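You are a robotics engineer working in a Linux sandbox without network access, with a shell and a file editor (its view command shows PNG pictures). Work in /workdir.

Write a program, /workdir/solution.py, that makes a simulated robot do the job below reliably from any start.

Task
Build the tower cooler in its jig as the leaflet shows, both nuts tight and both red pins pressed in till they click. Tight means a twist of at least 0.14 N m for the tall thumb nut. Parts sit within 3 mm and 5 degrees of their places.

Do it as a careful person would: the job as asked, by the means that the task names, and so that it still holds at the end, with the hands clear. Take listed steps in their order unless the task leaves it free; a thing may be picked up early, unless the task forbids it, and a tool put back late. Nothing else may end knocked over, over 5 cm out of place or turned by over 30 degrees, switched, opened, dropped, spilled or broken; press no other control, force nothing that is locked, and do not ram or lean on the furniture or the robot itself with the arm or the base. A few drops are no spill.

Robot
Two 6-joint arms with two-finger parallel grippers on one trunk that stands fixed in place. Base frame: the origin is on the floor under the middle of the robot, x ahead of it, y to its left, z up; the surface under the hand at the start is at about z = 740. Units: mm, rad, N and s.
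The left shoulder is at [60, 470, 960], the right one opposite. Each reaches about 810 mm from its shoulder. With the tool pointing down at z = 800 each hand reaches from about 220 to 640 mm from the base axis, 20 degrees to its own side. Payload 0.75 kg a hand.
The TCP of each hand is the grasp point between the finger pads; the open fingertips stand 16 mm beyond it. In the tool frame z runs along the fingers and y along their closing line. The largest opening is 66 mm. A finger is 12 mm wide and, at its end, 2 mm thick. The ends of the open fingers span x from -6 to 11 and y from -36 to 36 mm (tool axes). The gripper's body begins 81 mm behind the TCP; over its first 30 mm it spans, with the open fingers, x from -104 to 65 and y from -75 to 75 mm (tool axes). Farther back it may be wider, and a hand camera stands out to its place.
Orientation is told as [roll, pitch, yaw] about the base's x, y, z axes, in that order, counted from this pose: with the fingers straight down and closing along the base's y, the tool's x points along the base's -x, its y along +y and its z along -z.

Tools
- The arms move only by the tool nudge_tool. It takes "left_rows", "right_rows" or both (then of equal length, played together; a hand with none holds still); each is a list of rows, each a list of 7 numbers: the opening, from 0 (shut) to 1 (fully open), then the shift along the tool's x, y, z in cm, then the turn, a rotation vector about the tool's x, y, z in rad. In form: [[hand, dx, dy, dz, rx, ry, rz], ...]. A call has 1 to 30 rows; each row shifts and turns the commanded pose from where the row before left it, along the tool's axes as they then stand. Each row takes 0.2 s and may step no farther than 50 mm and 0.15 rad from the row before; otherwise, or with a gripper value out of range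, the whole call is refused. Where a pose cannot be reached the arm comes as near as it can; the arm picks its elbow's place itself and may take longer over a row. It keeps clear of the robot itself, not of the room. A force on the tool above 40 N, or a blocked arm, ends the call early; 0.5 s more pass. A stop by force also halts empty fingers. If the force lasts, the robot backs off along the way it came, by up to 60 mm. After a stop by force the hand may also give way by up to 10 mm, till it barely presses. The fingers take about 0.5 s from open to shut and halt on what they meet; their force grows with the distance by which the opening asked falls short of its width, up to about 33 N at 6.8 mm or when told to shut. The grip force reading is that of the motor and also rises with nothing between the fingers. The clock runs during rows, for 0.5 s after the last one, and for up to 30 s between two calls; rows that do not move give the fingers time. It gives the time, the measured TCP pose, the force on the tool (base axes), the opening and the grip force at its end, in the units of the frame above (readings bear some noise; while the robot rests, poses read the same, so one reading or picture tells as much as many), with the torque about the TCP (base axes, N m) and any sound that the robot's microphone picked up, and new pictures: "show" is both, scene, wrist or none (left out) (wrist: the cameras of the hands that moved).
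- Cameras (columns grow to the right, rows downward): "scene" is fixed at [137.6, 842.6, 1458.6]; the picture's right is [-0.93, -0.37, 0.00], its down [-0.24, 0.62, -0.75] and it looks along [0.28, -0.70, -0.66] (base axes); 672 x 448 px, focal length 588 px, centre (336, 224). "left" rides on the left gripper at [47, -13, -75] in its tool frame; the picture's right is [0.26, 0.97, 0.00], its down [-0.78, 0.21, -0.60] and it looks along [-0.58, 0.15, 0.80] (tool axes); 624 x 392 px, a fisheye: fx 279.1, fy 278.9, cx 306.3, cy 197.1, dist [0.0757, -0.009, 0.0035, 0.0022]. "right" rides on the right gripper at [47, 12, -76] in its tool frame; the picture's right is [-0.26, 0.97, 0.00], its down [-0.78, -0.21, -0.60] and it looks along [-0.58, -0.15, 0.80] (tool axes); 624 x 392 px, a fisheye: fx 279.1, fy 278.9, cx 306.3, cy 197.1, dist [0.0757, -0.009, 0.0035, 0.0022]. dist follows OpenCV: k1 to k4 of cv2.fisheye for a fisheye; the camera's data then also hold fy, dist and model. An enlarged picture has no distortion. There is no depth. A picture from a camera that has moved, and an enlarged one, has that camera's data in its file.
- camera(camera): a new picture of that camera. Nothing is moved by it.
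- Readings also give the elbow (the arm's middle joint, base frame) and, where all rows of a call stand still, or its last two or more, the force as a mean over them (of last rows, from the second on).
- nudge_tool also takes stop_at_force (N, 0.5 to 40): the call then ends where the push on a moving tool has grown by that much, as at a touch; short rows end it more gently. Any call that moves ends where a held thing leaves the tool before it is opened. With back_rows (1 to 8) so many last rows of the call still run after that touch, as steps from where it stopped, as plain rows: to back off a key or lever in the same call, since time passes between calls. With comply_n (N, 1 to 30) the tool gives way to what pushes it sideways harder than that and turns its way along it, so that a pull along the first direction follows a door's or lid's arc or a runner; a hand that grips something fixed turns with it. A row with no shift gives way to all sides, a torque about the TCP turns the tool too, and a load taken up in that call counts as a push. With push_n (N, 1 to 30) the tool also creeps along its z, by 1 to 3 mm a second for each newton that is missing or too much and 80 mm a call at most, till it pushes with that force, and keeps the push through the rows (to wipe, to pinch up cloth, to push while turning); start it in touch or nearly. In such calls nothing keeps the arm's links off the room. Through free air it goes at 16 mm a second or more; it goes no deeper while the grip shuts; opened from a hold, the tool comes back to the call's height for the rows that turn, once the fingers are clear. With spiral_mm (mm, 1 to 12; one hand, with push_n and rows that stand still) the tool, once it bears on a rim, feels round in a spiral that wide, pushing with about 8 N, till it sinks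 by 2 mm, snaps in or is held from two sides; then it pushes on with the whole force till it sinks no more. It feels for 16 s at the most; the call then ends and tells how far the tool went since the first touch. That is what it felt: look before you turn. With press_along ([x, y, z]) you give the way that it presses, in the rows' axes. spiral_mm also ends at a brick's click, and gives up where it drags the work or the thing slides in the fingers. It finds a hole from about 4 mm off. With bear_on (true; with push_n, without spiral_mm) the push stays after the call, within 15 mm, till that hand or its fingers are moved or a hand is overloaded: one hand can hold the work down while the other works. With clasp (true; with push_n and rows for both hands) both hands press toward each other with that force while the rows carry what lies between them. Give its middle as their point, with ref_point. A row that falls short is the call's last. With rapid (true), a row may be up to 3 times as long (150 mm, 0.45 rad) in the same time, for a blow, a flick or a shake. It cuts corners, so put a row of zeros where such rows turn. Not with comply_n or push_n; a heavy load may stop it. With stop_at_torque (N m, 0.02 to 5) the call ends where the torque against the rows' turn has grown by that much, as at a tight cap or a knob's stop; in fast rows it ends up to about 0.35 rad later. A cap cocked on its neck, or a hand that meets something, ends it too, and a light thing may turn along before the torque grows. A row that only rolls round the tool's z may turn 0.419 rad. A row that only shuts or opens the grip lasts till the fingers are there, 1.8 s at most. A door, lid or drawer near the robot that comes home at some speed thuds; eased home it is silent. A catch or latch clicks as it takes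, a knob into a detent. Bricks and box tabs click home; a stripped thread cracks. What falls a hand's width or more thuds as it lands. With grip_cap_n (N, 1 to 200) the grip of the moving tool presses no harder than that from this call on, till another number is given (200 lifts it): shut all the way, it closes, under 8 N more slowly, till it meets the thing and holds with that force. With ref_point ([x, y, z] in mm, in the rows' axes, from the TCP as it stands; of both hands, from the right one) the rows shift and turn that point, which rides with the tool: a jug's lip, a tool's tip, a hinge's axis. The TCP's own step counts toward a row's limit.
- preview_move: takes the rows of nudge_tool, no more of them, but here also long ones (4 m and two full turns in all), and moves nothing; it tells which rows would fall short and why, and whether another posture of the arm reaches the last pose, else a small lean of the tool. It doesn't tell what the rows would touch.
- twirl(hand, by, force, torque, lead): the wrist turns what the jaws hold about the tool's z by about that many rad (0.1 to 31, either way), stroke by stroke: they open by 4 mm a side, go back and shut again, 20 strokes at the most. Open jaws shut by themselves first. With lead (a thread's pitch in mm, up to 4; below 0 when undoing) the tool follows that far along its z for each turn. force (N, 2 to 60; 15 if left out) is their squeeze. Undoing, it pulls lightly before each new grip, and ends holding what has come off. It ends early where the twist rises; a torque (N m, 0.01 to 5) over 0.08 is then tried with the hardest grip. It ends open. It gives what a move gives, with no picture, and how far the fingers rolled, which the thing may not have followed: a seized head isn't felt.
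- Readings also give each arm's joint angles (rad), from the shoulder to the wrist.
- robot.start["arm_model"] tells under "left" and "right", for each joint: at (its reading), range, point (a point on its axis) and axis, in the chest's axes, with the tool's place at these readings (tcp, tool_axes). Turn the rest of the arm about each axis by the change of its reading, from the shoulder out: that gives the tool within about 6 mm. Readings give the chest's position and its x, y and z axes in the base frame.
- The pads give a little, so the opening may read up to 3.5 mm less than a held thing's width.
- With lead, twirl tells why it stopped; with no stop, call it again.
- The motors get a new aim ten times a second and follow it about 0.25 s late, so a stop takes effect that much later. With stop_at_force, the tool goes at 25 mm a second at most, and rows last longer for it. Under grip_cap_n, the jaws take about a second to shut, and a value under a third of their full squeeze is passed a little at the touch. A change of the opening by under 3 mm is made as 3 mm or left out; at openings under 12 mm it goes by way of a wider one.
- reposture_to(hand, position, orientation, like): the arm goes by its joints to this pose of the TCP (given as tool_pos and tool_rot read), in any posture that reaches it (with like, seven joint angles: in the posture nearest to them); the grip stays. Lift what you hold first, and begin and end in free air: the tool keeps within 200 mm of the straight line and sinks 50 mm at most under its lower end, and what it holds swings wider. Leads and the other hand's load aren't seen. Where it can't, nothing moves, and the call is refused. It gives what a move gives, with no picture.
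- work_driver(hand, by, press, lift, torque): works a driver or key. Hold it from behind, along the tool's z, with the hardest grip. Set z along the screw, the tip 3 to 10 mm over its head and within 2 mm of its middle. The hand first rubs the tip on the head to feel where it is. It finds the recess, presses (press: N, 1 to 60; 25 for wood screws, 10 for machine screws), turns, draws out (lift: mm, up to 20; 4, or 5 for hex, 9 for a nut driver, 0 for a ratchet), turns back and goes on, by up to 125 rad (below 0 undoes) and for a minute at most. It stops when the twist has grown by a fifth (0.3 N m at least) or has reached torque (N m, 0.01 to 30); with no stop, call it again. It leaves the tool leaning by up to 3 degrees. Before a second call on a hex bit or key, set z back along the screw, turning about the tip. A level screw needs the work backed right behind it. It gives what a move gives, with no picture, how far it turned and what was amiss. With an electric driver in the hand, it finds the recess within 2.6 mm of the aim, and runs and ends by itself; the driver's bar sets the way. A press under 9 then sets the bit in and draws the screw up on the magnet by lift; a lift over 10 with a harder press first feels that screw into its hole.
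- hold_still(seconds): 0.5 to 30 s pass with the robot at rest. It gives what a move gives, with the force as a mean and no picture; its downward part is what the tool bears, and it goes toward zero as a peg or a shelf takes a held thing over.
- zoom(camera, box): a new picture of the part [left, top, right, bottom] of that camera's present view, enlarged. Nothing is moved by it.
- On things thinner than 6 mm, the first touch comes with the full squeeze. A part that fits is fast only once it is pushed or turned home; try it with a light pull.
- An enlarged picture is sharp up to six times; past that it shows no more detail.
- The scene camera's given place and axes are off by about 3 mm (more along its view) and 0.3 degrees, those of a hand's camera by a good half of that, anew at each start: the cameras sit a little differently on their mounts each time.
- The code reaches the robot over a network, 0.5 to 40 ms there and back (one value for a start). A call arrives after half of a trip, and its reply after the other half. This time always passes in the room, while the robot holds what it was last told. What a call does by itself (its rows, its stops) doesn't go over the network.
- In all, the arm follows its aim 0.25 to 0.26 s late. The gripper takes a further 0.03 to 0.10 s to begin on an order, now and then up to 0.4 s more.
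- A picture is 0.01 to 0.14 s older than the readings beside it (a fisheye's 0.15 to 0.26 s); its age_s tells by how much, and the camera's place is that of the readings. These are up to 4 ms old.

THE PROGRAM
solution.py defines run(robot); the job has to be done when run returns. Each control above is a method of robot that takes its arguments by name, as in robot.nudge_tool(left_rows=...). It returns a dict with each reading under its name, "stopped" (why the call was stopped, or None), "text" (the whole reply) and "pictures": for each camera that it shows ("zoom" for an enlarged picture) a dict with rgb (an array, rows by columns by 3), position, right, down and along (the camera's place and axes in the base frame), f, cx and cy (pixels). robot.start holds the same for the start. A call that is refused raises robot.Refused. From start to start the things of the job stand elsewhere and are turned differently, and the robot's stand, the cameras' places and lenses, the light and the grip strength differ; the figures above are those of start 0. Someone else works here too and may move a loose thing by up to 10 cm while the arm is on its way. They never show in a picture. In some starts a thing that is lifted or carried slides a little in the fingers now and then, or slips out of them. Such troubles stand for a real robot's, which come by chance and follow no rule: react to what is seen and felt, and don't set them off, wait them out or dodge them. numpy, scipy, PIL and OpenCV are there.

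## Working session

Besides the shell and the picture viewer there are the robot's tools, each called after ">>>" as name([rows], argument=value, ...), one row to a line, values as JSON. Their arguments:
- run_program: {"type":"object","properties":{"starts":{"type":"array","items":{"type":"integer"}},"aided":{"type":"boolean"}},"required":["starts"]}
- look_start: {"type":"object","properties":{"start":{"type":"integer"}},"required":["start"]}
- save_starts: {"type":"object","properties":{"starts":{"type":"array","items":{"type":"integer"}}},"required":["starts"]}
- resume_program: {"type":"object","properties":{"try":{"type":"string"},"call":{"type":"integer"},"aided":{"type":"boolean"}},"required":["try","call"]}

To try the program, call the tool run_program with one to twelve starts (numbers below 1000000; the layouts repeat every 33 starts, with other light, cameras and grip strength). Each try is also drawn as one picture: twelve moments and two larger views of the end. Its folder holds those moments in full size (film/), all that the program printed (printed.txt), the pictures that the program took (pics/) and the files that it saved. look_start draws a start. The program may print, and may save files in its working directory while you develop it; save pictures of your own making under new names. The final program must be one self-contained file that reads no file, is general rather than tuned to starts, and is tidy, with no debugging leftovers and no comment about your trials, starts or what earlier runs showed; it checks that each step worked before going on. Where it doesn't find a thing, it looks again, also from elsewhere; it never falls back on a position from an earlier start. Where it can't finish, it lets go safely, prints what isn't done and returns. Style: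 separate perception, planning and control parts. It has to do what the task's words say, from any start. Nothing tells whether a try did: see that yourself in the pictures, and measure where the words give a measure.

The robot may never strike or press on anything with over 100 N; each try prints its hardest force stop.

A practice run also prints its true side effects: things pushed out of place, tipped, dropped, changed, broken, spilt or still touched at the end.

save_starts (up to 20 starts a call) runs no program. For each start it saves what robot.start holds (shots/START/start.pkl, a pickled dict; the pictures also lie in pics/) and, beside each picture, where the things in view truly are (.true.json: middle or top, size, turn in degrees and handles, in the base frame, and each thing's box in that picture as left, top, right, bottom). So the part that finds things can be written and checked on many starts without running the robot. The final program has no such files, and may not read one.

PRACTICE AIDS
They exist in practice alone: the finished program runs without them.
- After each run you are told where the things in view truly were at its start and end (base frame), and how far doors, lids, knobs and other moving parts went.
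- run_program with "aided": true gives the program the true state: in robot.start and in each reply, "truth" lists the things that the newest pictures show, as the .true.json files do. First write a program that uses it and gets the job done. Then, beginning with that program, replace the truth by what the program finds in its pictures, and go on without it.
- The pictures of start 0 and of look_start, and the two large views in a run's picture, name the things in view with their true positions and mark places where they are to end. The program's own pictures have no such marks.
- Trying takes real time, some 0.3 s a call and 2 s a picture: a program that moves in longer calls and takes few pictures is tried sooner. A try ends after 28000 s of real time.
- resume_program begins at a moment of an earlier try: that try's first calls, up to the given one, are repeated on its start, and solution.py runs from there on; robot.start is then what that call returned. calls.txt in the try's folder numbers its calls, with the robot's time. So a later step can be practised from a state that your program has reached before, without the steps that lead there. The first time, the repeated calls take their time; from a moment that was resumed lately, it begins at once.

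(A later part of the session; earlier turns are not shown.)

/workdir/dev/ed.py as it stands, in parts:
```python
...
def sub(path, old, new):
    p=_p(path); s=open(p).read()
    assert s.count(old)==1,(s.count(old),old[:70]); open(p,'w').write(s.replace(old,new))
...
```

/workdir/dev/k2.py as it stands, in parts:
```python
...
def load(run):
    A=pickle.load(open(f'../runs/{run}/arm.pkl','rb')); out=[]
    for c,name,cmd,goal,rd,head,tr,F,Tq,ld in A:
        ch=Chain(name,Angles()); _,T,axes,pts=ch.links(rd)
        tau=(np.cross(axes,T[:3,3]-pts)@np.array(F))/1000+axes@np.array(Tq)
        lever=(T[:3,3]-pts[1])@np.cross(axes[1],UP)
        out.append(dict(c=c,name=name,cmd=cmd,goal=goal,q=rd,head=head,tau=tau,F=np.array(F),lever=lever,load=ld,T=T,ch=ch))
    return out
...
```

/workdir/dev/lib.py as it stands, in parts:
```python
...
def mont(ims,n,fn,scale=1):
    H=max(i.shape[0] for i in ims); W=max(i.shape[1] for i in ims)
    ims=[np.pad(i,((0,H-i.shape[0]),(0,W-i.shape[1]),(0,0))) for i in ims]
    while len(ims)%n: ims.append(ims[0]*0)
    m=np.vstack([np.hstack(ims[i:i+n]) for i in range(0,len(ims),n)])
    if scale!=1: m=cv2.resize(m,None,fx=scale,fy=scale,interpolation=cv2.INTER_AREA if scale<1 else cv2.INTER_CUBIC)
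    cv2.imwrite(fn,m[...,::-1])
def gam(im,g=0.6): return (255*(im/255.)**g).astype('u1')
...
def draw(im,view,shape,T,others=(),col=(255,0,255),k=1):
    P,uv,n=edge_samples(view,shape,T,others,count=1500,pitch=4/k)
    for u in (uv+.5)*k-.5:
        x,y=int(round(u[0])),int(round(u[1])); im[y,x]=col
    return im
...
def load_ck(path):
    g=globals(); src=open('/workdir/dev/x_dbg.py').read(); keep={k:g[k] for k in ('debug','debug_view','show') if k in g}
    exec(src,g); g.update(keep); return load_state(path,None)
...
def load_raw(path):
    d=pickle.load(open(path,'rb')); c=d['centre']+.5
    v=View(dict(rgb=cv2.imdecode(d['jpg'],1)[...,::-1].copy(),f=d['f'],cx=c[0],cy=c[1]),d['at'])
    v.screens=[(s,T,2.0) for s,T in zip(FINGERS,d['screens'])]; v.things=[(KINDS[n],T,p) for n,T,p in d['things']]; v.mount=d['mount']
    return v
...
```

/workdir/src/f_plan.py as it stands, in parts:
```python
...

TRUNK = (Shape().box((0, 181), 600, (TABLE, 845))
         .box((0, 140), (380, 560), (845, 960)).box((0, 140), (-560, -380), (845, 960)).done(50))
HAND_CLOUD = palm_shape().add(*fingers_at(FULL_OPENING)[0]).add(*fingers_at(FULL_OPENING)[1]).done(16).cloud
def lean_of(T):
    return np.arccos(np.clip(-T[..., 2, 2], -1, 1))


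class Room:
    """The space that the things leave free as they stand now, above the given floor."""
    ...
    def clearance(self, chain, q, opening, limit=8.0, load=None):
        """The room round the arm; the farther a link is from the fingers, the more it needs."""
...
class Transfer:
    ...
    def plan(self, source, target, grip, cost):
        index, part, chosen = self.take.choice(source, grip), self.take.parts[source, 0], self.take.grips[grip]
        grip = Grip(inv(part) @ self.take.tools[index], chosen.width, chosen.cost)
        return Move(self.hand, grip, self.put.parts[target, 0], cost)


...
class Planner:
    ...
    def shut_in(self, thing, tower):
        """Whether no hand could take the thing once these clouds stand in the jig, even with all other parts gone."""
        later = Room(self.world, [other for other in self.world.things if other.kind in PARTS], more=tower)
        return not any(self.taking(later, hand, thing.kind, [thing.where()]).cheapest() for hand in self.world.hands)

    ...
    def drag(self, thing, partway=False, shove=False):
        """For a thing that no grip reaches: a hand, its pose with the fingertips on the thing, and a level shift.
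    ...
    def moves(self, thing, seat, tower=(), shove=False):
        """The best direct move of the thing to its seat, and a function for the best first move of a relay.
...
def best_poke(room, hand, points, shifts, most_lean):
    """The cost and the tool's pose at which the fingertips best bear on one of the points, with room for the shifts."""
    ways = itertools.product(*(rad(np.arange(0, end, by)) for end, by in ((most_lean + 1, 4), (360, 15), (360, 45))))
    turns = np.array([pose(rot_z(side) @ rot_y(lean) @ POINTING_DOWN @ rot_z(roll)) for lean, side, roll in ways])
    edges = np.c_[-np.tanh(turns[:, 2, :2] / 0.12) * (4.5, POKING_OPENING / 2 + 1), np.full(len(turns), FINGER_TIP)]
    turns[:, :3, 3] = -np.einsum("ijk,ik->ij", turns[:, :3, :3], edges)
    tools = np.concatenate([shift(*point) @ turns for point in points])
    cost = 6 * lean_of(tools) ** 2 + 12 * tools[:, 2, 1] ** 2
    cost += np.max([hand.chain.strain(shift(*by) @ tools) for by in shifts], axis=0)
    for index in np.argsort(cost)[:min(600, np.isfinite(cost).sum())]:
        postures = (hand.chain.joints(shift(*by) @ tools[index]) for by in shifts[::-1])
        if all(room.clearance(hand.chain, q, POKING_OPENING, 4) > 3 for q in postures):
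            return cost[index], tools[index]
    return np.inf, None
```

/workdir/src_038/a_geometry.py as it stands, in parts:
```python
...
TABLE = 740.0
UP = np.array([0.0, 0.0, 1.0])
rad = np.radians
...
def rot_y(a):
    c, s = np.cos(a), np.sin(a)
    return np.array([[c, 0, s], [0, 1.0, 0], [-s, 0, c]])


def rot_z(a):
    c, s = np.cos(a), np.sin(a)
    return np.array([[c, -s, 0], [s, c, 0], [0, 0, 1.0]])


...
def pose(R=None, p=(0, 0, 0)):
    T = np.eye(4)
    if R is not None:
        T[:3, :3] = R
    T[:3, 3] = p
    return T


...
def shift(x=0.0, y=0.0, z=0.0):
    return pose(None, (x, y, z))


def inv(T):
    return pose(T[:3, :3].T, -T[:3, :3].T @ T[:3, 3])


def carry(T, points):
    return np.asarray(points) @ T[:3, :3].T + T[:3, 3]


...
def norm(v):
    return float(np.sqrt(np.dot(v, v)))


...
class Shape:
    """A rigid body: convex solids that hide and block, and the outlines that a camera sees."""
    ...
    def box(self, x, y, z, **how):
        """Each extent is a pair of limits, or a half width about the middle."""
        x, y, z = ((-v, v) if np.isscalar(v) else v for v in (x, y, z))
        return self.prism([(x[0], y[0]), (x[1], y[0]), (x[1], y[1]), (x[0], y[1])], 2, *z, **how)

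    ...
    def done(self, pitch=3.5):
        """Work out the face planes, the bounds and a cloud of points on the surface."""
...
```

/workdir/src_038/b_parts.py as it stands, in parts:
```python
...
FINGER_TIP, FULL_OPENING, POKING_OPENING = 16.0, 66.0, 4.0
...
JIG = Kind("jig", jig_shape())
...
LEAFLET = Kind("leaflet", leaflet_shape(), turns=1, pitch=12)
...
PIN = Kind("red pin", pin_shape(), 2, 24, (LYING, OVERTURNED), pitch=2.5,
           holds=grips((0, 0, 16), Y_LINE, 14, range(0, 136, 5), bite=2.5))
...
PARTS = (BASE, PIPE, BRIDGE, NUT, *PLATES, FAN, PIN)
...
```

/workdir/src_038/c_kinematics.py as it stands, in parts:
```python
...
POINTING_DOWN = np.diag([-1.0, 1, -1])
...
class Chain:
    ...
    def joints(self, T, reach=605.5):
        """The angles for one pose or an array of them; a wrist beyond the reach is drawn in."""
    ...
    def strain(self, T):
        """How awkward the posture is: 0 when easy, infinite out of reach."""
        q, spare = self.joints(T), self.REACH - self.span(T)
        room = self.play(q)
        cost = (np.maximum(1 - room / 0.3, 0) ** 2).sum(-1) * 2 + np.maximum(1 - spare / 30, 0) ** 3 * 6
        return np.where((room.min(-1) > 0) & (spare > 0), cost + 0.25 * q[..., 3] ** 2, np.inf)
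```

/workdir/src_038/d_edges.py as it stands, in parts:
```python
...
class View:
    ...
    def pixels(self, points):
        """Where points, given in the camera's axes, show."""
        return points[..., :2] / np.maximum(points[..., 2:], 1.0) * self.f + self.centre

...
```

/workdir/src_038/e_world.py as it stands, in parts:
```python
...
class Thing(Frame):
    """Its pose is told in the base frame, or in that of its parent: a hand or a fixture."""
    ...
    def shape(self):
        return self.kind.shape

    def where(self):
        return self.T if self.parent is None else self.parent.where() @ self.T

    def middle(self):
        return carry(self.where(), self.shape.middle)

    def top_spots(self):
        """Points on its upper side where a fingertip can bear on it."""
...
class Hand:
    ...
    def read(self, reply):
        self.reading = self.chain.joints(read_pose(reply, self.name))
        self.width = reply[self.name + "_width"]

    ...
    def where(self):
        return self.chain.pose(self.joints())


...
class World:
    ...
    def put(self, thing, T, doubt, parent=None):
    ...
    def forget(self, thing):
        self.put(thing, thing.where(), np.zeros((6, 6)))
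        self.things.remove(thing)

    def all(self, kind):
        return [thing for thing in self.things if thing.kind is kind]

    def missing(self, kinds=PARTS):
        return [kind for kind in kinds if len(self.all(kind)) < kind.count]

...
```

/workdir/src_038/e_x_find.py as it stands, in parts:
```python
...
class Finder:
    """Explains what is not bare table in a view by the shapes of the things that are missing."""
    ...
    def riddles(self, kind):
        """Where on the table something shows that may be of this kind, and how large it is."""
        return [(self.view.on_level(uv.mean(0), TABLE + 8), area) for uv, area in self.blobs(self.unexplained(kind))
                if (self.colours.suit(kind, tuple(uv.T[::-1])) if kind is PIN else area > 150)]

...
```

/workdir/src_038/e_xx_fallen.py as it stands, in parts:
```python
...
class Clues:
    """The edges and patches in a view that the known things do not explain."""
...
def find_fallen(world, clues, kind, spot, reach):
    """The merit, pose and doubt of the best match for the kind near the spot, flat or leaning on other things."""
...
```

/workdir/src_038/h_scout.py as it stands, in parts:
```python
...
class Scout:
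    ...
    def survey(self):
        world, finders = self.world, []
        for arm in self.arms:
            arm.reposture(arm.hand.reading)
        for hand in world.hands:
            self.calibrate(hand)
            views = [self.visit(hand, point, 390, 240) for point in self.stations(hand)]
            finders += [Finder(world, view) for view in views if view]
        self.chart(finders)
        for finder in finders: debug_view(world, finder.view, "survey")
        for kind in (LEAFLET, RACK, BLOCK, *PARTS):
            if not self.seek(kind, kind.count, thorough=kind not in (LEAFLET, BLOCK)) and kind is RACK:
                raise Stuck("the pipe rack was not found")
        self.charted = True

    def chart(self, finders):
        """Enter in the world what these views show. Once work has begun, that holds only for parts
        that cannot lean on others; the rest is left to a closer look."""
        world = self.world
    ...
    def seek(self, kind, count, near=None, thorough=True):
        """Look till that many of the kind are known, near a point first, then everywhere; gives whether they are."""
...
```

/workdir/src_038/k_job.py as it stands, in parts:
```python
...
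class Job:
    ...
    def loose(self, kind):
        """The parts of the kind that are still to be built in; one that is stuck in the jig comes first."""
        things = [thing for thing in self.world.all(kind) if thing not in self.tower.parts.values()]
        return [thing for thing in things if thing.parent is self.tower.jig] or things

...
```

View /workdir/v/m.png

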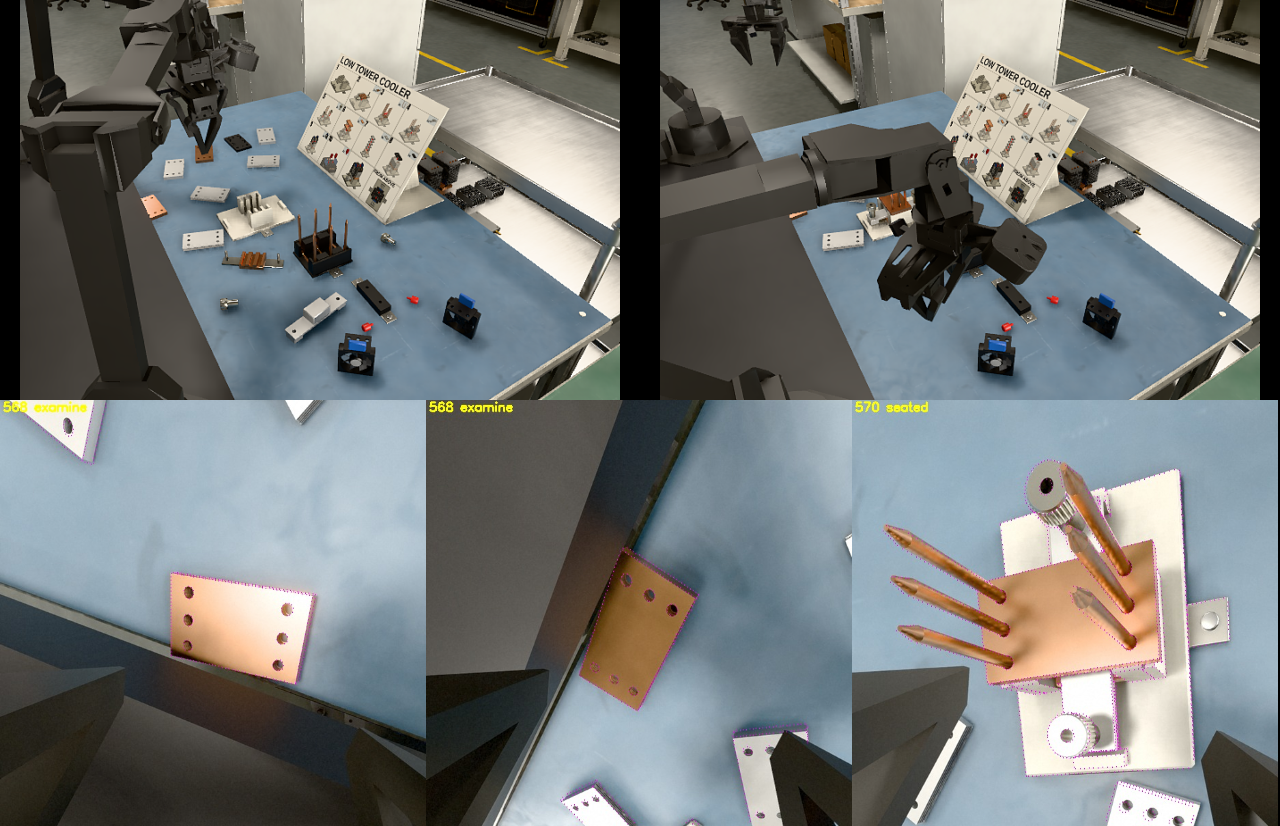

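```bash
cd /workdir; grep -n "def top_spots" -A14 src/e_world.py; grep -n "def strain" -A16 src/c_kinematics.py; grep -n "def palm_shape" -A14 src/*.py | cut -d- -f2- | cut -c1-150; grep -n "def fingers_at" -A10 src/*.py | cut -c1-150; grep -n "POKING_OPENING" src/b_parts.py src/a_geometry.py
cat > /tmp/d9.py <<'E'
exec(open('/workdir/dev/lib.py').read())
job=load_ck('/workdir/runs/041_start22/ck_08.pkl'); w=job.world
th=job.loose(job.to_do[0].kind)[0]; print(th.middle(), th.where()[:3,0], th.top_spots())
room=Room(w,[th])
for hand in w.hands:
    points=th.top_spots(); shifts=(30*UP,0*UP); most_lean=52
    ways = list(itertools.product(*(rad(np.arange(0, end, by)) for end, by in ((most_lean + 1, 4), (360, 15), (360, 45)))))
    turns = np.array([pose(rot_z(side) @ rot_y(lean) @ POINTING_DOWN @ rot_z(roll)) for lean, side, roll in ways])
    edges = np.c_[-np.tanh(turns[:, 2, :2] / 0.12) * (4.5, POKING_OPENING / 2 + 1), np.full(len(turns), FINGER_TIP)]
    turns[:, :3, 3] = -np.einsum("ijk,ik->ij", turns[:, :3, :3], edges)
    tools = np.concatenate([shift(*point) @ turns for point in points])
    cost = 6 * lean_of(tools) ** 2 + 12 * tools[:, 2, 1] ** 2
    cost += np.max([hand.chain.strain(shift(*by) @ tools) for by in shifts], axis=0)
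    print(hand.name,'finite',np.isfinite(cost).sum(),len(cost)); n=0
    for rank,index in enumerate(np.argsort(cost)[:np.isfinite(cost).sum()]):
        cl=[room.clearance(hand.chain,hand.chain.joints(shift(*by) @ tools[index]),POKING_OPENING,4) for by in shifts]
        if min(cl)>3:
            n+=1
            if n<5: print(rank,'cost %.1f'%cost[index],'lean %.0f'%np.degrees(lean_of(tools[index])),tools[index][:3,2],tools[index][:3,0],tools[index][:3,3])
    print('feasible',n)
E
python3 /tmp/d9.py
```

```text
45:    def top_spots(self):
46-        """Points on its upper side where a fingertip can bear on it."""
47-        cloud, middle = carry(self.where(), self.shape.cloud), self.middle()
48-        along = self.where()[:3, np.ptp(self.shape.corners, axis=0).argmax()] * (1, 1, 0)
49-        sides = (0, -0.4, 0.4) if self.kind in PLATES else (0,)
50-        spots = [middle + along * side * self.shape.radius for side in sides]
51-        if self.kind is PIPE:
52-            spots = carry(self.where(), [(0, 0, 3), (0, LEG, 45), (0, -LEG, 45)])
53-        return [np.r_[spot[:2], height_near(cloud, spot, 6)] for spot in spots]
54-
55-
56-class Hand:
57-    """What is known of one hand: its readings, their errors, its camera's mount and its load."""
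58-
59-    OFFSET = np.diag(rad([0.7, 0.5, 0.5, 3.0, 3.0, 3.0]) ** 2)
79:    def strain(self, T):
80-        """How awkward the posture is: 0 when easy, infinite out of reach."""
81-        q, spare = self.joints(T), self.REACH - self.span(T)
82-        room = self.play(q)
83-        cost = (np.maximum(1 - room / 0.3, 0) ** 2).sum(-1) * 2 + np.maximum(1 - spare / 30, 0) ** 3 * 6
84-        return np.where((room.min(-1) > 0) & (spare > 0), cost + 0.25 * q[..., 3] ** 2, np.inf)
src/b_parts.py:119:def palm_shape():
120-    """The rest of the gripper: rail, camera, bracket and wrist."""
121-    shape = Shape().box(20, 75, (-96, -73)).box((-27, 33), 75, (-102, -96)).box((20, 42), 18, (-92, -80))
122-    shape.box((41, 66), 24, (-93, -70)).box((-106, 0), 24, (-150, -98))
123-    return shape.rod((0, 0, -100), (0, 0, -135), 30).rod((0, 0, -135), (0, 0, -235), 42)
124-
125-
126-FINGERS = [finger_shape().done(), Shape().add(finger_shape(), np.diag([1.0, -1, 1, 1])).done()]
127-PALM = palm_shape().done()
128-FOREARM = Shape().rod((0, 0, 0), (0, 0, 300), 40).done()
129-
130-
131-def fingers_at(opening):
132-    return [(finger, shift(y=side * opening / 2)) for finger, side in zip(FINGERS, (1, -1))]
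133-
src/b_parts.py:131:def fingers_at(opening):
src/b_parts.py-132-    return [(finger, shift(y=side * opening / 2)) for finger, side in zip(FINGERS, (1, -1))]
src/b_parts.py-133-
src/b_parts.py-134-
src/b_parts.py-135-class Grip:
src/b_parts.py-136-    """The tool's pose in a part's axes, the width between the pads, and how little it is liked."""
src/b_parts.py-137-
src/b_parts.py-138-    def __init__(self, T, width, cost):
src/b_parts.py-139-        self.T, self.width, self.cost = T, width, cost
src/b_parts.py-140-
src/b_parts.py-141-
src/b_parts.py:107:FINGER_TIP, FULL_OPENING, POKING_OPENING = 16.0, 66.0, 4.0
[204.69 210.79 744.2 ] [ 0.99  0.12 -0.  ] [array([204.69, 210.79, 748.41]), array([207.18, 190.28, 748.4 ]), array([202.21, 231.3 , 748.41])]
left finite 7186 8064
1313 cost 0.3 lean 12 [-0.21  0.   -0.98] [ 0.98  0.   -0.21] [206.37 190.28 764.93]
1315 cost 0.3 lean 12 [-0.21  0.   -0.98] [ 0.98  0.   -0.21] [203.89 210.79 764.94]
1574 cost 0.5 lean 16 [-0.28  0.   -0.96] [ 0.96  0.   -0.28] [207.35 190.28 765.  ]
1576 cost 0.5 lean 16 [-0.28  0.   -0.96] [ 0.96  0.   -0.28] [204.86 210.79 765.  ]
feasible 227
right finite 535 8064
feasible 0
```

>>> save_starts(starts=[20,21,22,23,24,25,26,27,28,29,30,31,32])

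```text
shots/20: start.pkl, pics/000_scene.true.json, pics/000_right.true.json, pics/000_left.true.json
shots/21: start.pkl, pics/000_scene.true.json, pics/000_right.true.json, pics/000_left.true.json
shots/22: start.pkl, pics/000_scene.true.json, pics/000_right.true.json, pics/000_left.true.json
shots/23: start.pkl, pics/000_scene.true.json, pics/000_right.true.json, pics/000_left.true.json
shots/24: start.pkl, pics/000_scene.true.json, pics/000_right.true.json, pics/000_left.true.json
shots/25: start.pkl, pics/000_scene.true.json, pics/000_right.true.json, pics/000_left.true.json
shots/26: start.pkl, pics/000_scene.true.json, pics/000_right.true.json, pics/000_left.true.json
shots/27: start.pkl, pics/000_scene.true.json, pics/000_right.true.json, pics/000_left.true.json
shots/28: start.pkl, pics/000_scene.true.json, pics/000_right.true.json, pics/000_left.true.json
shots/29: start.pkl, pics/000_scene.true.json, pics/000_right.true.json, pics/000_left.true.json
shots/30: start.pkl, pics/000_scene.true.json, pics/000_right.true.json, pics/000_left.true.json
shots/31: start.pkl, pics/000_scene.true.json, pics/000_right.true.json, pics/000_left.true.json
shots/32: start.pkl, pics/000_scene.true.json, pics/000_right.true.json, pics/000_left.true.json
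```

```bash
cd /workdir; python3 - <<'E'
import cv2,numpy as np,json,glob
ims=[]
for s in (30,31,32):
    ims.append(cv2.imread(f'shots/{s}/pics/000_scene.png'))
    seen={}
    for f in glob.glob(f'shots/{s}/pics/*.true.json'):
        d=json.load(open(f)); d=d if isinstance(d,list) else d.get('things',d)
        for t in d: seen[(t['name'],tuple(t.get('centre',t.get('top'))))]=t
    print(s,'; '.join('%s %d,%d,%d'%(n.split()[0][:5]+n.split()[-1][:4],*c) for n,c in sorted(seen)))
ims.append(ims[0]*0)
cv2.imwrite('v/m.png',np.vstack([np.hstack(ims[:2]),np.hstack(ims[2:])]))
E
```

```text
30 alumipack 249,195,744; alumipack 255,308,744; alumipack 270,-233,744; alumipack 380,-208,744; alumipack 464,32,744; clampbrid 297,-443,758; clip-fan 554,-484,781; clip-fan 559,-85,781; coppepack 273,56,744; coppepack 430,212,744; groovbase 263,-589,755; tallnut 426,-532,751; topcove 449,355,748; u-shapipe 443,-300,799; u-shapipe 481,-300,799; u-shapipe 517,-300,799
31 alumipack 338,-19,744; alumipack 381,335,744; alumipack 432,206,744; alumipack 516,429,744; alumipack 588,131,744; clampbrid 527,-355,758; clip-fan 319,-326,781; clip-fan 438,-397,781; coppepack 345,91,744; coppepack 769,334,744; groovbase 414,-140,755; tallnut 644,-362,751; topcove 640,327,748; u-shapipe 543,-200,799; u-shapipe 581,-200,799; u-shapipe 617,-200,799
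32 alumipack 325,381,744; alumipack 421,180,744; alumipack 439,298,744; alumipack 557,117,744; alumipack 601,341,744; clampbrid 427,-503,758; clip-fan 499,-545,781; clip-fan 691,-519,781; coppepack 352,73,744; coppepack 695,240,744; groovbase 401,-142,755; tallnut 299,-313,751; topcove 538,243,748; u-shapipe 543,-250,799; u-shapipe 581,-250,799; u-shapipe 617,-250,799
```

View /workdir/v/m.png

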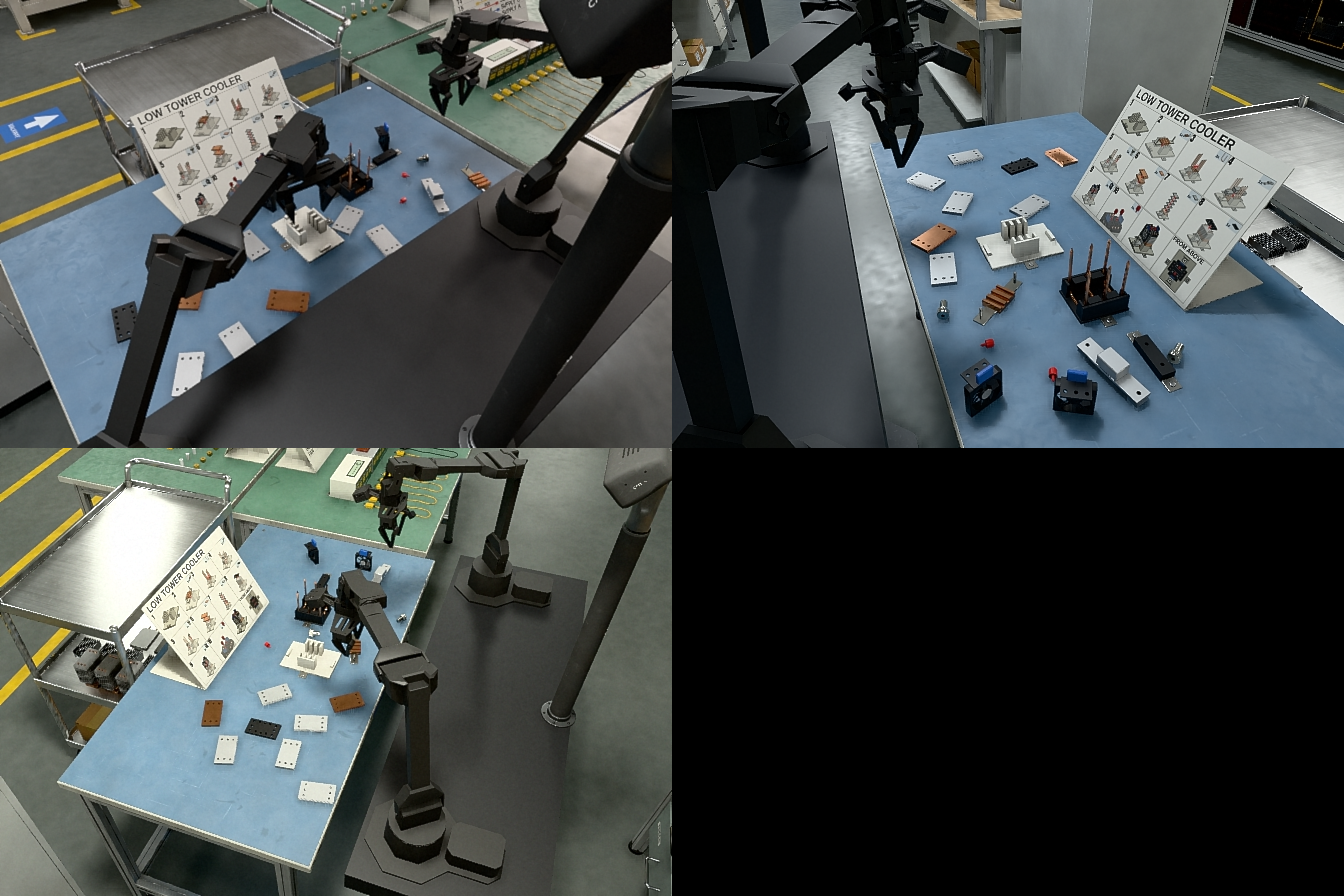

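```bash
cd /workdir; grep -n "def riddles" -A26 src/e_x_find.py; grep -n "def unexplained" -A12 src/e_x_find.py; grep -n "def add_missing" -A40 src/e_x_find.py; grep -n "examined\|RESCUE\|TROUBLE" runs/041_start20/log.txt | cut -c1-190 | head -24
```

```text
107:    def riddles(self, kind):
108-        """Where on the table something shows that may be of this kind, and how large it is."""
109-        return [(self.view.on_level(uv.mean(0), TABLE + 8), area) for uv, area in self.blobs(self.unexplained(kind))
110-                if (self.colours.suit(kind, tuple(uv.T[::-1])) if kind is PIN else area > 150)]
111-
112-    def judge(self, kind, T, fit, known):
113-        """How well a fit does by its edges, by what it covers and by what lies around it."""
114-        view, colours = self.view, self.colours
115-        inside = silhouette(view, kind.shape, T)
116-        shown = (inside > 0) & (known == 0)
117-        in_view = view.inside(view.pixels(carry(T, kind.shape.cloud))).mean()
118-        if shown.sum() < max(0.5 * inside.sum(), 30) or in_view < 0.8:
119-            return 0.0
120-        around = (swell(inside, 8) > swell(inside, 3)) & (known == 0) & (self.table > 0)
121-        filled = 1 - colours.bare[shown].mean()
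122-        alone = colours.bare[around].mean() if around.any() else 0.0
123-        if not colours.suit(kind, shown):
124-            return 0.0
125-        return fit.score * min(1.0, filled / 0.7) ** 2 * min(1.0, 0.6 + 0.5 * alone)
126-
127-    def slid(self, shape, rest, spot, yaw, reach):
128-        """Slide the shape, turned by yaw, over the table; `reach` counts in the shape's radii."""
129-        view = self.view
130-        size = shape.radius * view.f / max(carry(inv(view.at), spot)[2], 50)
131-        W = pose(rot_z(yaw), spot - rot_z(yaw) @ carry(rest, shape.middle)) @ rest
132-        _, at, normals = edge_samples(view, shape, inv(view.at) @ W, count=90)
133-        if len(at) < 12:
83:    def unexplained(self, kind=None):
84-        """The pixels that show neither the table nor a known thing, or the kind's colour where it should not be."""
85-        colours = self.colours
86-        found = ~colours.bare & (self.explained() == 0)
87-        for tint, kinds in ((colours.red, (PIN,)), (colours.copper, (BASE, PIPE, COPPER_PACK)),
88-                            (colours.black, (FAN, COVER, RACK, BLOCK))):
89-            if kind in kinds:
90-                found |= tint & (self.explained(kinds=(*kinds, LEAFLET)) == 0)
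91-        return found & (self.table > 0)
92-
93-    def blobs(self, mask):
94-        """Each patch of the mask: its pixels and its area in square mm."""
95-        view, rest = self.view, cv2.morphologyEx(mask.astype(np.uint8), cv2.MORPH_OPEN, np.ones((4, 4)))
252:def add_missing(world, finders, kinds, fallen=False):
253-    """Add the missing things of these kinds: clear matches at once, then the best of the doubtful ones.
254-
255-    Every plate is first taken for an aluminium pack."""
256-    def wanted():
257-        groups = [PLATES if kind in PLATES else (kind,) for kind in kinds if kind not in (COPPER_PACK, COVER)]
258-        return [group[len(group) // 2] for group in groups
259-                if sum(kind.count - len(world.all(kind)) for kind in group) > 0]
260-
261-    def add(finder, kind, W, fit):
262-        thing = world.put(Thing(kind, W), W, on_table(W, 50, 30))
263-        world.accept(finder.view, thing, fit)
264-        if kind is RACK:
265-            for x in RACK_PLACES:
266-                world.put(Thing(PIPE, pose()), shift(x, 0, 4), PIPE_IN_SLOT, thing)
267-        for other in finders:
268-            if other is not finder and other.bareness(kind.shape, thing.T, thing) is not None:
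269-                world.observe(other.view, thing, 0.5)
270-
271-    def stands(finder, kind, W):
272-        if kind not in wanted() or finder.bareness(kind.shape, W) is None:
273-            return False
274-        return all((other.bareness(kind.shape, W) or 0) < 0.8 for other in finders)
275-
276-    doubtful = []
277-    while True:
278-        for finder in finders:
279-            for merit, *match in finder.search(wanted, fallen):
280-                if merit > 0.6:
281-                    add(finder, *match)
282-                else:
283-                    doubtful.append((merit, finder, *match))
284-        doubtful.sort(key=lambda entry: entry[0])
285-        while doubtful and not stands(*doubtful[-1][1:4]):
286-            doubtful.pop()
287-        if not doubtful:
288-            return
289-        add(*doubtful.pop()[1:])
290-
291-
292-def sort_plates(world, finders):
264:[136 236] TROUBLE Mishap('the base would not go into its seat') 
367:[208 320] TROUBLE Mishap('the base would not go into its seat') 
464:[275 396] TROUBLE Mishap('the base would not go into its seat') 
566:[345 471] TROUBLE Mishap('the base would not go into its seat') 
1638:[1106 1414] examined [ 366.63 -111.73  816.46] [(red pin, np.float64(0.88), array([ 370.33, -113.16,  754.56]), array([-0.6 ,  0.8 , -0.09]))]
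1639:[1106 1414] TROUBLE Misplaced('the red pin seems to be out of reach') 
1640:[1114 1444] examined [ 366.32 -116.77  816.46] [(red pin, np.float64(0.91), array([ 370.42, -115.73,  752.64]), array([ 1.  , -0.05, -0.01]))]
1643:[1115 1444] TROUBLE Misplaced('the red pin seems to be out of reach') 
1644:[1123 1473] examined [ 367.25 -115.54  816.46] [(red pin, np.float64(0.94), array([ 369.02, -113.61,  752.76]), array([-0.6 ,  0.8 , -0.07]))]
1647:[1124 1473] TROUBLE Misplaced('the red pin seems to be out of reach') 
1648:[1132 1502] examined [ 366.67 -116.39  816.45] [(red pin, np.float64(0.89), array([ 371.19, -115.43,  751.98]), array([-0.76,  0.65, -0.01]))]
1651:[1133 1502] TROUBLE Misplaced('the red pin seems to be out of reach') 
1652:[1141 1533] examined [ 366.53 -116.16  816.45] [(red pin, np.float64(0.94), array([ 369.38, -113.77,  753.45]), array([ 0.7 ,  0.71, -0.08]))]
1655:[1142 1533] TROUBLE Misplaced('the red pin seems to be out of reach') 
1656:[1150 1563] examined [ 366.59 -116.58  816.44] [(red pin, np.float64(0.82), array([ 372.22, -113.68,  750.98]), array([ 0.58,  0.81, -0.01]))]
1659:[1151 1563] TROUBLE Misplaced('the red pin seems to be out of reach') 
1660:[1159 1592] examined [ 367.72 -115.52  816.44] [(red pin, np.float64(0.94), array([ 369.38, -113.07,  752.66]), array([ 0.06,  0.99, -0.08]))]
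1663:[1160 1592] TROUBLE Misplaced('the red pin seems to be out of reach') 
1664:[1168 1622] examined [ 366.88 -116.59  816.44] [(red pin, np.float64(0.87), array([ 371.33, -114.72,  751.79]), array([ 0.94, -0.34, -0.01]))]
1667:[1169 1622] TROUBLE Misplaced('the red pin seems to be out of reach') 
1668:[1177 1652] examined [ 368.22 -115.49  816.44] [(red pin, np.float64(0.95), array([ 369.24, -113.62,  754.53]), array([-0.14,  0.99, -0.09]))]
1671:[1178 1652] TROUBLE Misplaced('the red pin seems to be out of reach') 
1672:[1186 1681] examined [ 367.05 -116.65  816.43] [(red pin, np.float64(0.88), array([ 371.32, -114.78,  751.87]), array([-0.01, -1.  , -0.  ]))]
1675:[1187 1681] TROUBLE Misplaced('the red pin seems to be out of reach') 
```

```bash
cd /workdir; cp -r src src_041; cat > /tmp/e.py <<'E'
from ed import *
sub('f_plan.py','''TRUNK = (Shape().box((0, 181), 600, (TABLE, 845))
''','''TRUNK_FRONT, TRUNK_TOP = 181.0, 845.0
TRUNK = (Shape().box((0, TRUNK_FRONT), 600, (TABLE, TRUNK_TOP))
''')
sub('f_plan.py','''         .box((0, 140), (380, 560), (845, 960)).box((0, 140), (-560, -380), (845, 960)).done(50))''',
'''         .box((0, 140), (380, 560), (TRUNK_TOP, 960)).box((0, 140), (-560, -380), (TRUNK_TOP, 960)).done(50))''')
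sub('f_plan.py','''    for index in np.argsort(cost)[:min(600, np.isfinite(cost).sum())]:
''','''    ahead, height = (tools[:, axis, :3] @ HAND_CLOUD[::5].T + tools[:, axis, 3:] for axis in (0, 2))
    cost[((ahead < TRUNK_FRONT + 8) & (height < TRUNK_TOP + 8)).any(1)] = np.inf
    for index in np.argsort(cost)[:min(600, np.isfinite(cost).sum())]:
''')
sub('h_scout.py','''        self.charted = True

''','''        self.charted = True
        for kind in world.missing(PARTS):
            self.seek(kind, kind.count, world.all(JIG)[0].T[:3, 3], thorough=False)

''')
E
cd dev; PYTHONPATH=. python3 /tmp/e.py; cd ..; grep -n "def missing" -A4 src/e_world.py
cat > /tmp/d10.py <<'E'
exec(open('/workdir/dev/lib.py').read())
print('cloud',len(HAND_CLOUD))
job=load_ck('/workdir/runs/041_start22/ck_08.pkl'); w=job.world
th=job.loose(job.to_do[0].kind)[0]
t=time.time(); plan=job.planner.drag(th); print(time.time()-t)
if plan: print(plan[0].name,plan[1][:3,2],plan[1][:3,0],plan[1][:3,3],plan[2])
job=load_ck('/workdir/runs/041_start25/ck_08.pkl'); w=job.world
th=job.loose(job.to_do[0].kind)[0]; print(th.kind, w.all(JIG)[0].middle(), [l.middle() for l in w.all(LEAFLET)])
for o in list(w.things):
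    if o.parent is None and o is not th and o.kind in PARTS and norm(o.middle()[:2]-(769,334))<110: w.forget(o)
for yaw in (0,45,90,135):
    th.T=pose(rot_z(rad(yaw)),(769,334,th.T[2,3]))
    t=time.time(); plan=job.planner.drag(th) or job.planner.drag(th,True); print(yaw,round(time.time()-t,1),plan and (plan[0].name,np.degrees(lean_of(plan[1])),plan[2]))
E
python3 /tmp/d10.py
```

```text
136:    def missing(self, kinds=PARTS):
137-        return [kind for kind in kinds if len(self.all(kind)) < kind.count]
138-
139-    def moved(self, hand, reading):
140-        """The part of a hand's error that hangs on its posture fades as the arm moves."""
cloud 494
26.08367085456848
left [-0.21  0.   -0.98] [ 0.98  0.   -0.21] [206.37 190.28 764.93] [ 57.96 -15.53   0.  ]
copper pack [511.54  -4.03 763.27] [array([849.86,   5.23, 906.26])]
0 0.7 ('left', np.float64(44.0), array([-150.,    0.,    0.]))
45 0.6 ('left', np.float64(40.00000000000001), array([-40.,   0.,   0.]))
90 0.6 ('left', np.float64(40.00000000000001), array([-19.32,   5.18,   0.  ]))
135 0.7 ('left', np.float64(40.00000000000001), array([-96.59,  25.88,   0.  ]))
```

```bash
cd /workdir; cat > /tmp/d11.py <<'E'
exec(open('/workdir/dev/lib.py').read())
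job=load_ck('/workdir/runs/041_start20/ck_00.pkl'); w=job.world
print(w.missing(), w.all(JIG)[0].T[:3,3])
fs=sorted(glob.glob('/workdir/runs/041_start20/raw/00[0-2]*calib*.pkl'))
views=[load_raw(f) for f in fs]
ims=[]
for v in views:
    v.hand=w.hands[0]
    jig=w.all(JIG)[0]; Tj=[T for k,T,p in v.things if k is JIG][0]
    v.at=jig.T@inv(Tj) if norm(Tj[:3,3])<500 else v.at
    f=Finder(w,v); print([(p.round(),round(a)) for p,a in f.riddles(PIN)])
spot=np.array([372,-112,TABLE+8+20.])
for pair in ((0,1),(1,2),(3,4),(4,5)):
    clues=[Clues(w,views[i]) for i in pair]
    merit,W,doubt=find_fallen(w,clues,PIN,spot,25+0.6*PIN.shape.radius)
    print(pair,round(merit,2),carry(W,PIN.shape.middle),W[:3,2])
    for i in pair[:1]:
        v=views[i]; im=draw(gam(v.rgb,.8).copy(),v,PIN.shape,inv(v.at)@W,col=(0,255,0)); c=v.pixels(carry(inv(v.at),carry(W,PIN.shape.middle))).astype(int)
        ims.append(cv2.resize(np.pad(im,((120,120),(120,120),(0,0)))[c[1]:c[1]+240,c[0]:c[0]+240],(400,400)))
    th=w.put(Thing(PIN,W),W,doubt); seat=[s for s in job.to_do if s.kind is PIN][0]
    tower=[carry(jig.T@o.home,o.kind.shape.cloud) for o in job.to_do[:job.to_do.index(seat)]]
    m=job.planner.moves(th,seat,tower)[1]()
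    print('  shut',job.planner.shut_in(th,tower),m and (m.hand.name,m.target[:3,3],np.degrees(lean_of(W@m.grip.T)),m.cost))
    w.forget(th)
mont(ims,4,'/workdir/v/m.png')
E
python3 /tmp/d11.py
```

```text
[red pin] [415.78 -95.43 740.02]Traceback (most recent call last):
  File "/tmp/d11.py", line 11, in <module>
    f=Finder(w,v); print([(p.round(),round(a)) for p,a in f.riddles(PIN)])
                                                          ~~~~~~~~~^^^^^
  File "/workdir/src/e_x_find.py", line 109, in riddles
    return [(self.view.on_level(uv.mean(0), TABLE + 8), area) for uv, area in self.blobs(self.unexplained(kind))
                                                                                         ~~~~~~~~~~~~~~~~^^^^^^
  File "/workdir/src/e_x_find.py", line 86, in unexplained
    found = ~colours.bare & (self.explained() == 0)
                             ~~~~~~~~~~~~~~^^
  File "/workdir/src/e_x_find.py", line 80, in explained
    silhouette(self.view, thing.shape, self.world.expect(self.view, thing)[0], 4, mask)
                                       ~~~~~~~~~~~~~~~~~^^^^^^^^^^^^^^^^^^
  File "/workdir/src/e_world.py", line 178, in expect
    self.aim_view(view)
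    ~~~~~~~~~~~~~^^^^^^
  File "/workdir/src/e_world.py", line 165, in aim_view
    self.moved(view.hand, view.reading)
                          ^^^^^^^^^^^^
AttributeError: 'View' object has no attribute 'reading'
```

```bash
cd /workdir; sed -n 160,186p src/e_world.py; python3 - <<'E'
s=open('/tmp/d11.py').read()
s=s.replace("ims=[]\n","ims=[]\nw.aim_view=lambda v:None\nw.expect=lambda v,t:(inv(v.at)@t.where(),None,None)\n")
open('/tmp/d11.py','w').write(s)
E
python3 /tmp/d11.py
```

```text
        self.P -= K @ (S - np.linalg.inv(gain + np.linalg.inv(S))) @ K.T
        self.P = (self.P + self.P.T) / 2

    def aim_view(self, view):
        """Bring the view's camera pose up to date."""
        self.moved(view.hand, view.reading)
        view.at = view.hand.chain.pose(view.reading + view.hand.error()) @ view.hand.mount.T

    def camera_slopes(self, view, T, held=False):
        hand, H = view.hand, np.zeros((6, len(self.P)))
        H[:, hand.mount.slot] = -adjoint(inv(T))
        if not held:
            slopes = hand.chain.slopes(view.reading + hand.error())
            H[:, hand.offset.slot] = H[:, hand.slop.slot] = -adjoint(inv(hand.mount.T @ T)) @ slopes
        return H

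    def expect(self, view, thing):
        """The thing's pose in the view's axes, and its slopes over the unknowns."""
        self.aim_view(view)
        held = thing.parent is view.hand
        T = inv(view.hand.mount.T) @ thing.T if held else inv(view.at) @ thing.where()
        H = self.camera_slopes(view, T, held)
        H[:, thing.slot] = np.eye(6)
        if isinstance(thing.parent, Thing):
            H[:, thing.parent.slot] = adjoint(inv(thing.T))
        return T, H

[red pin] [415.78 -95.43 740.02]
[(array([ 377., -107.,  748.]), 242)]
[(array([ 381., -108.,  748.]), 190)]
[(array([ 381., -105.,  748.]), 235)]
[(array([ 380., -103.,  748.]), 179)]
[(array([ 376., -103.,  748.]), 236)]
[(array([ 381., -107.,  748.]), 216)]
(0, 1) 1.16 [ 381.21 -102.87  752.47] [-0.91 -0.42  0.04]
  shut True ('right', array([245.66,  55.49, 747.05]), np.float64(27.859273853085696), 10.941879373615421)
(1, 2) 1.29 [ 381.84 -103.8   750.87] [-0.88 -0.46  0.11]
  shut True None
(3, 4) 1.33 [ 382.3  -102.3   750.98] [-0.87 -0.49 -0.02]
  shut True None
(4, 5) 1.38 [ 380.47 -101.76  750.69] [-0.88 -0.47  0.  ]
  shut True None
```

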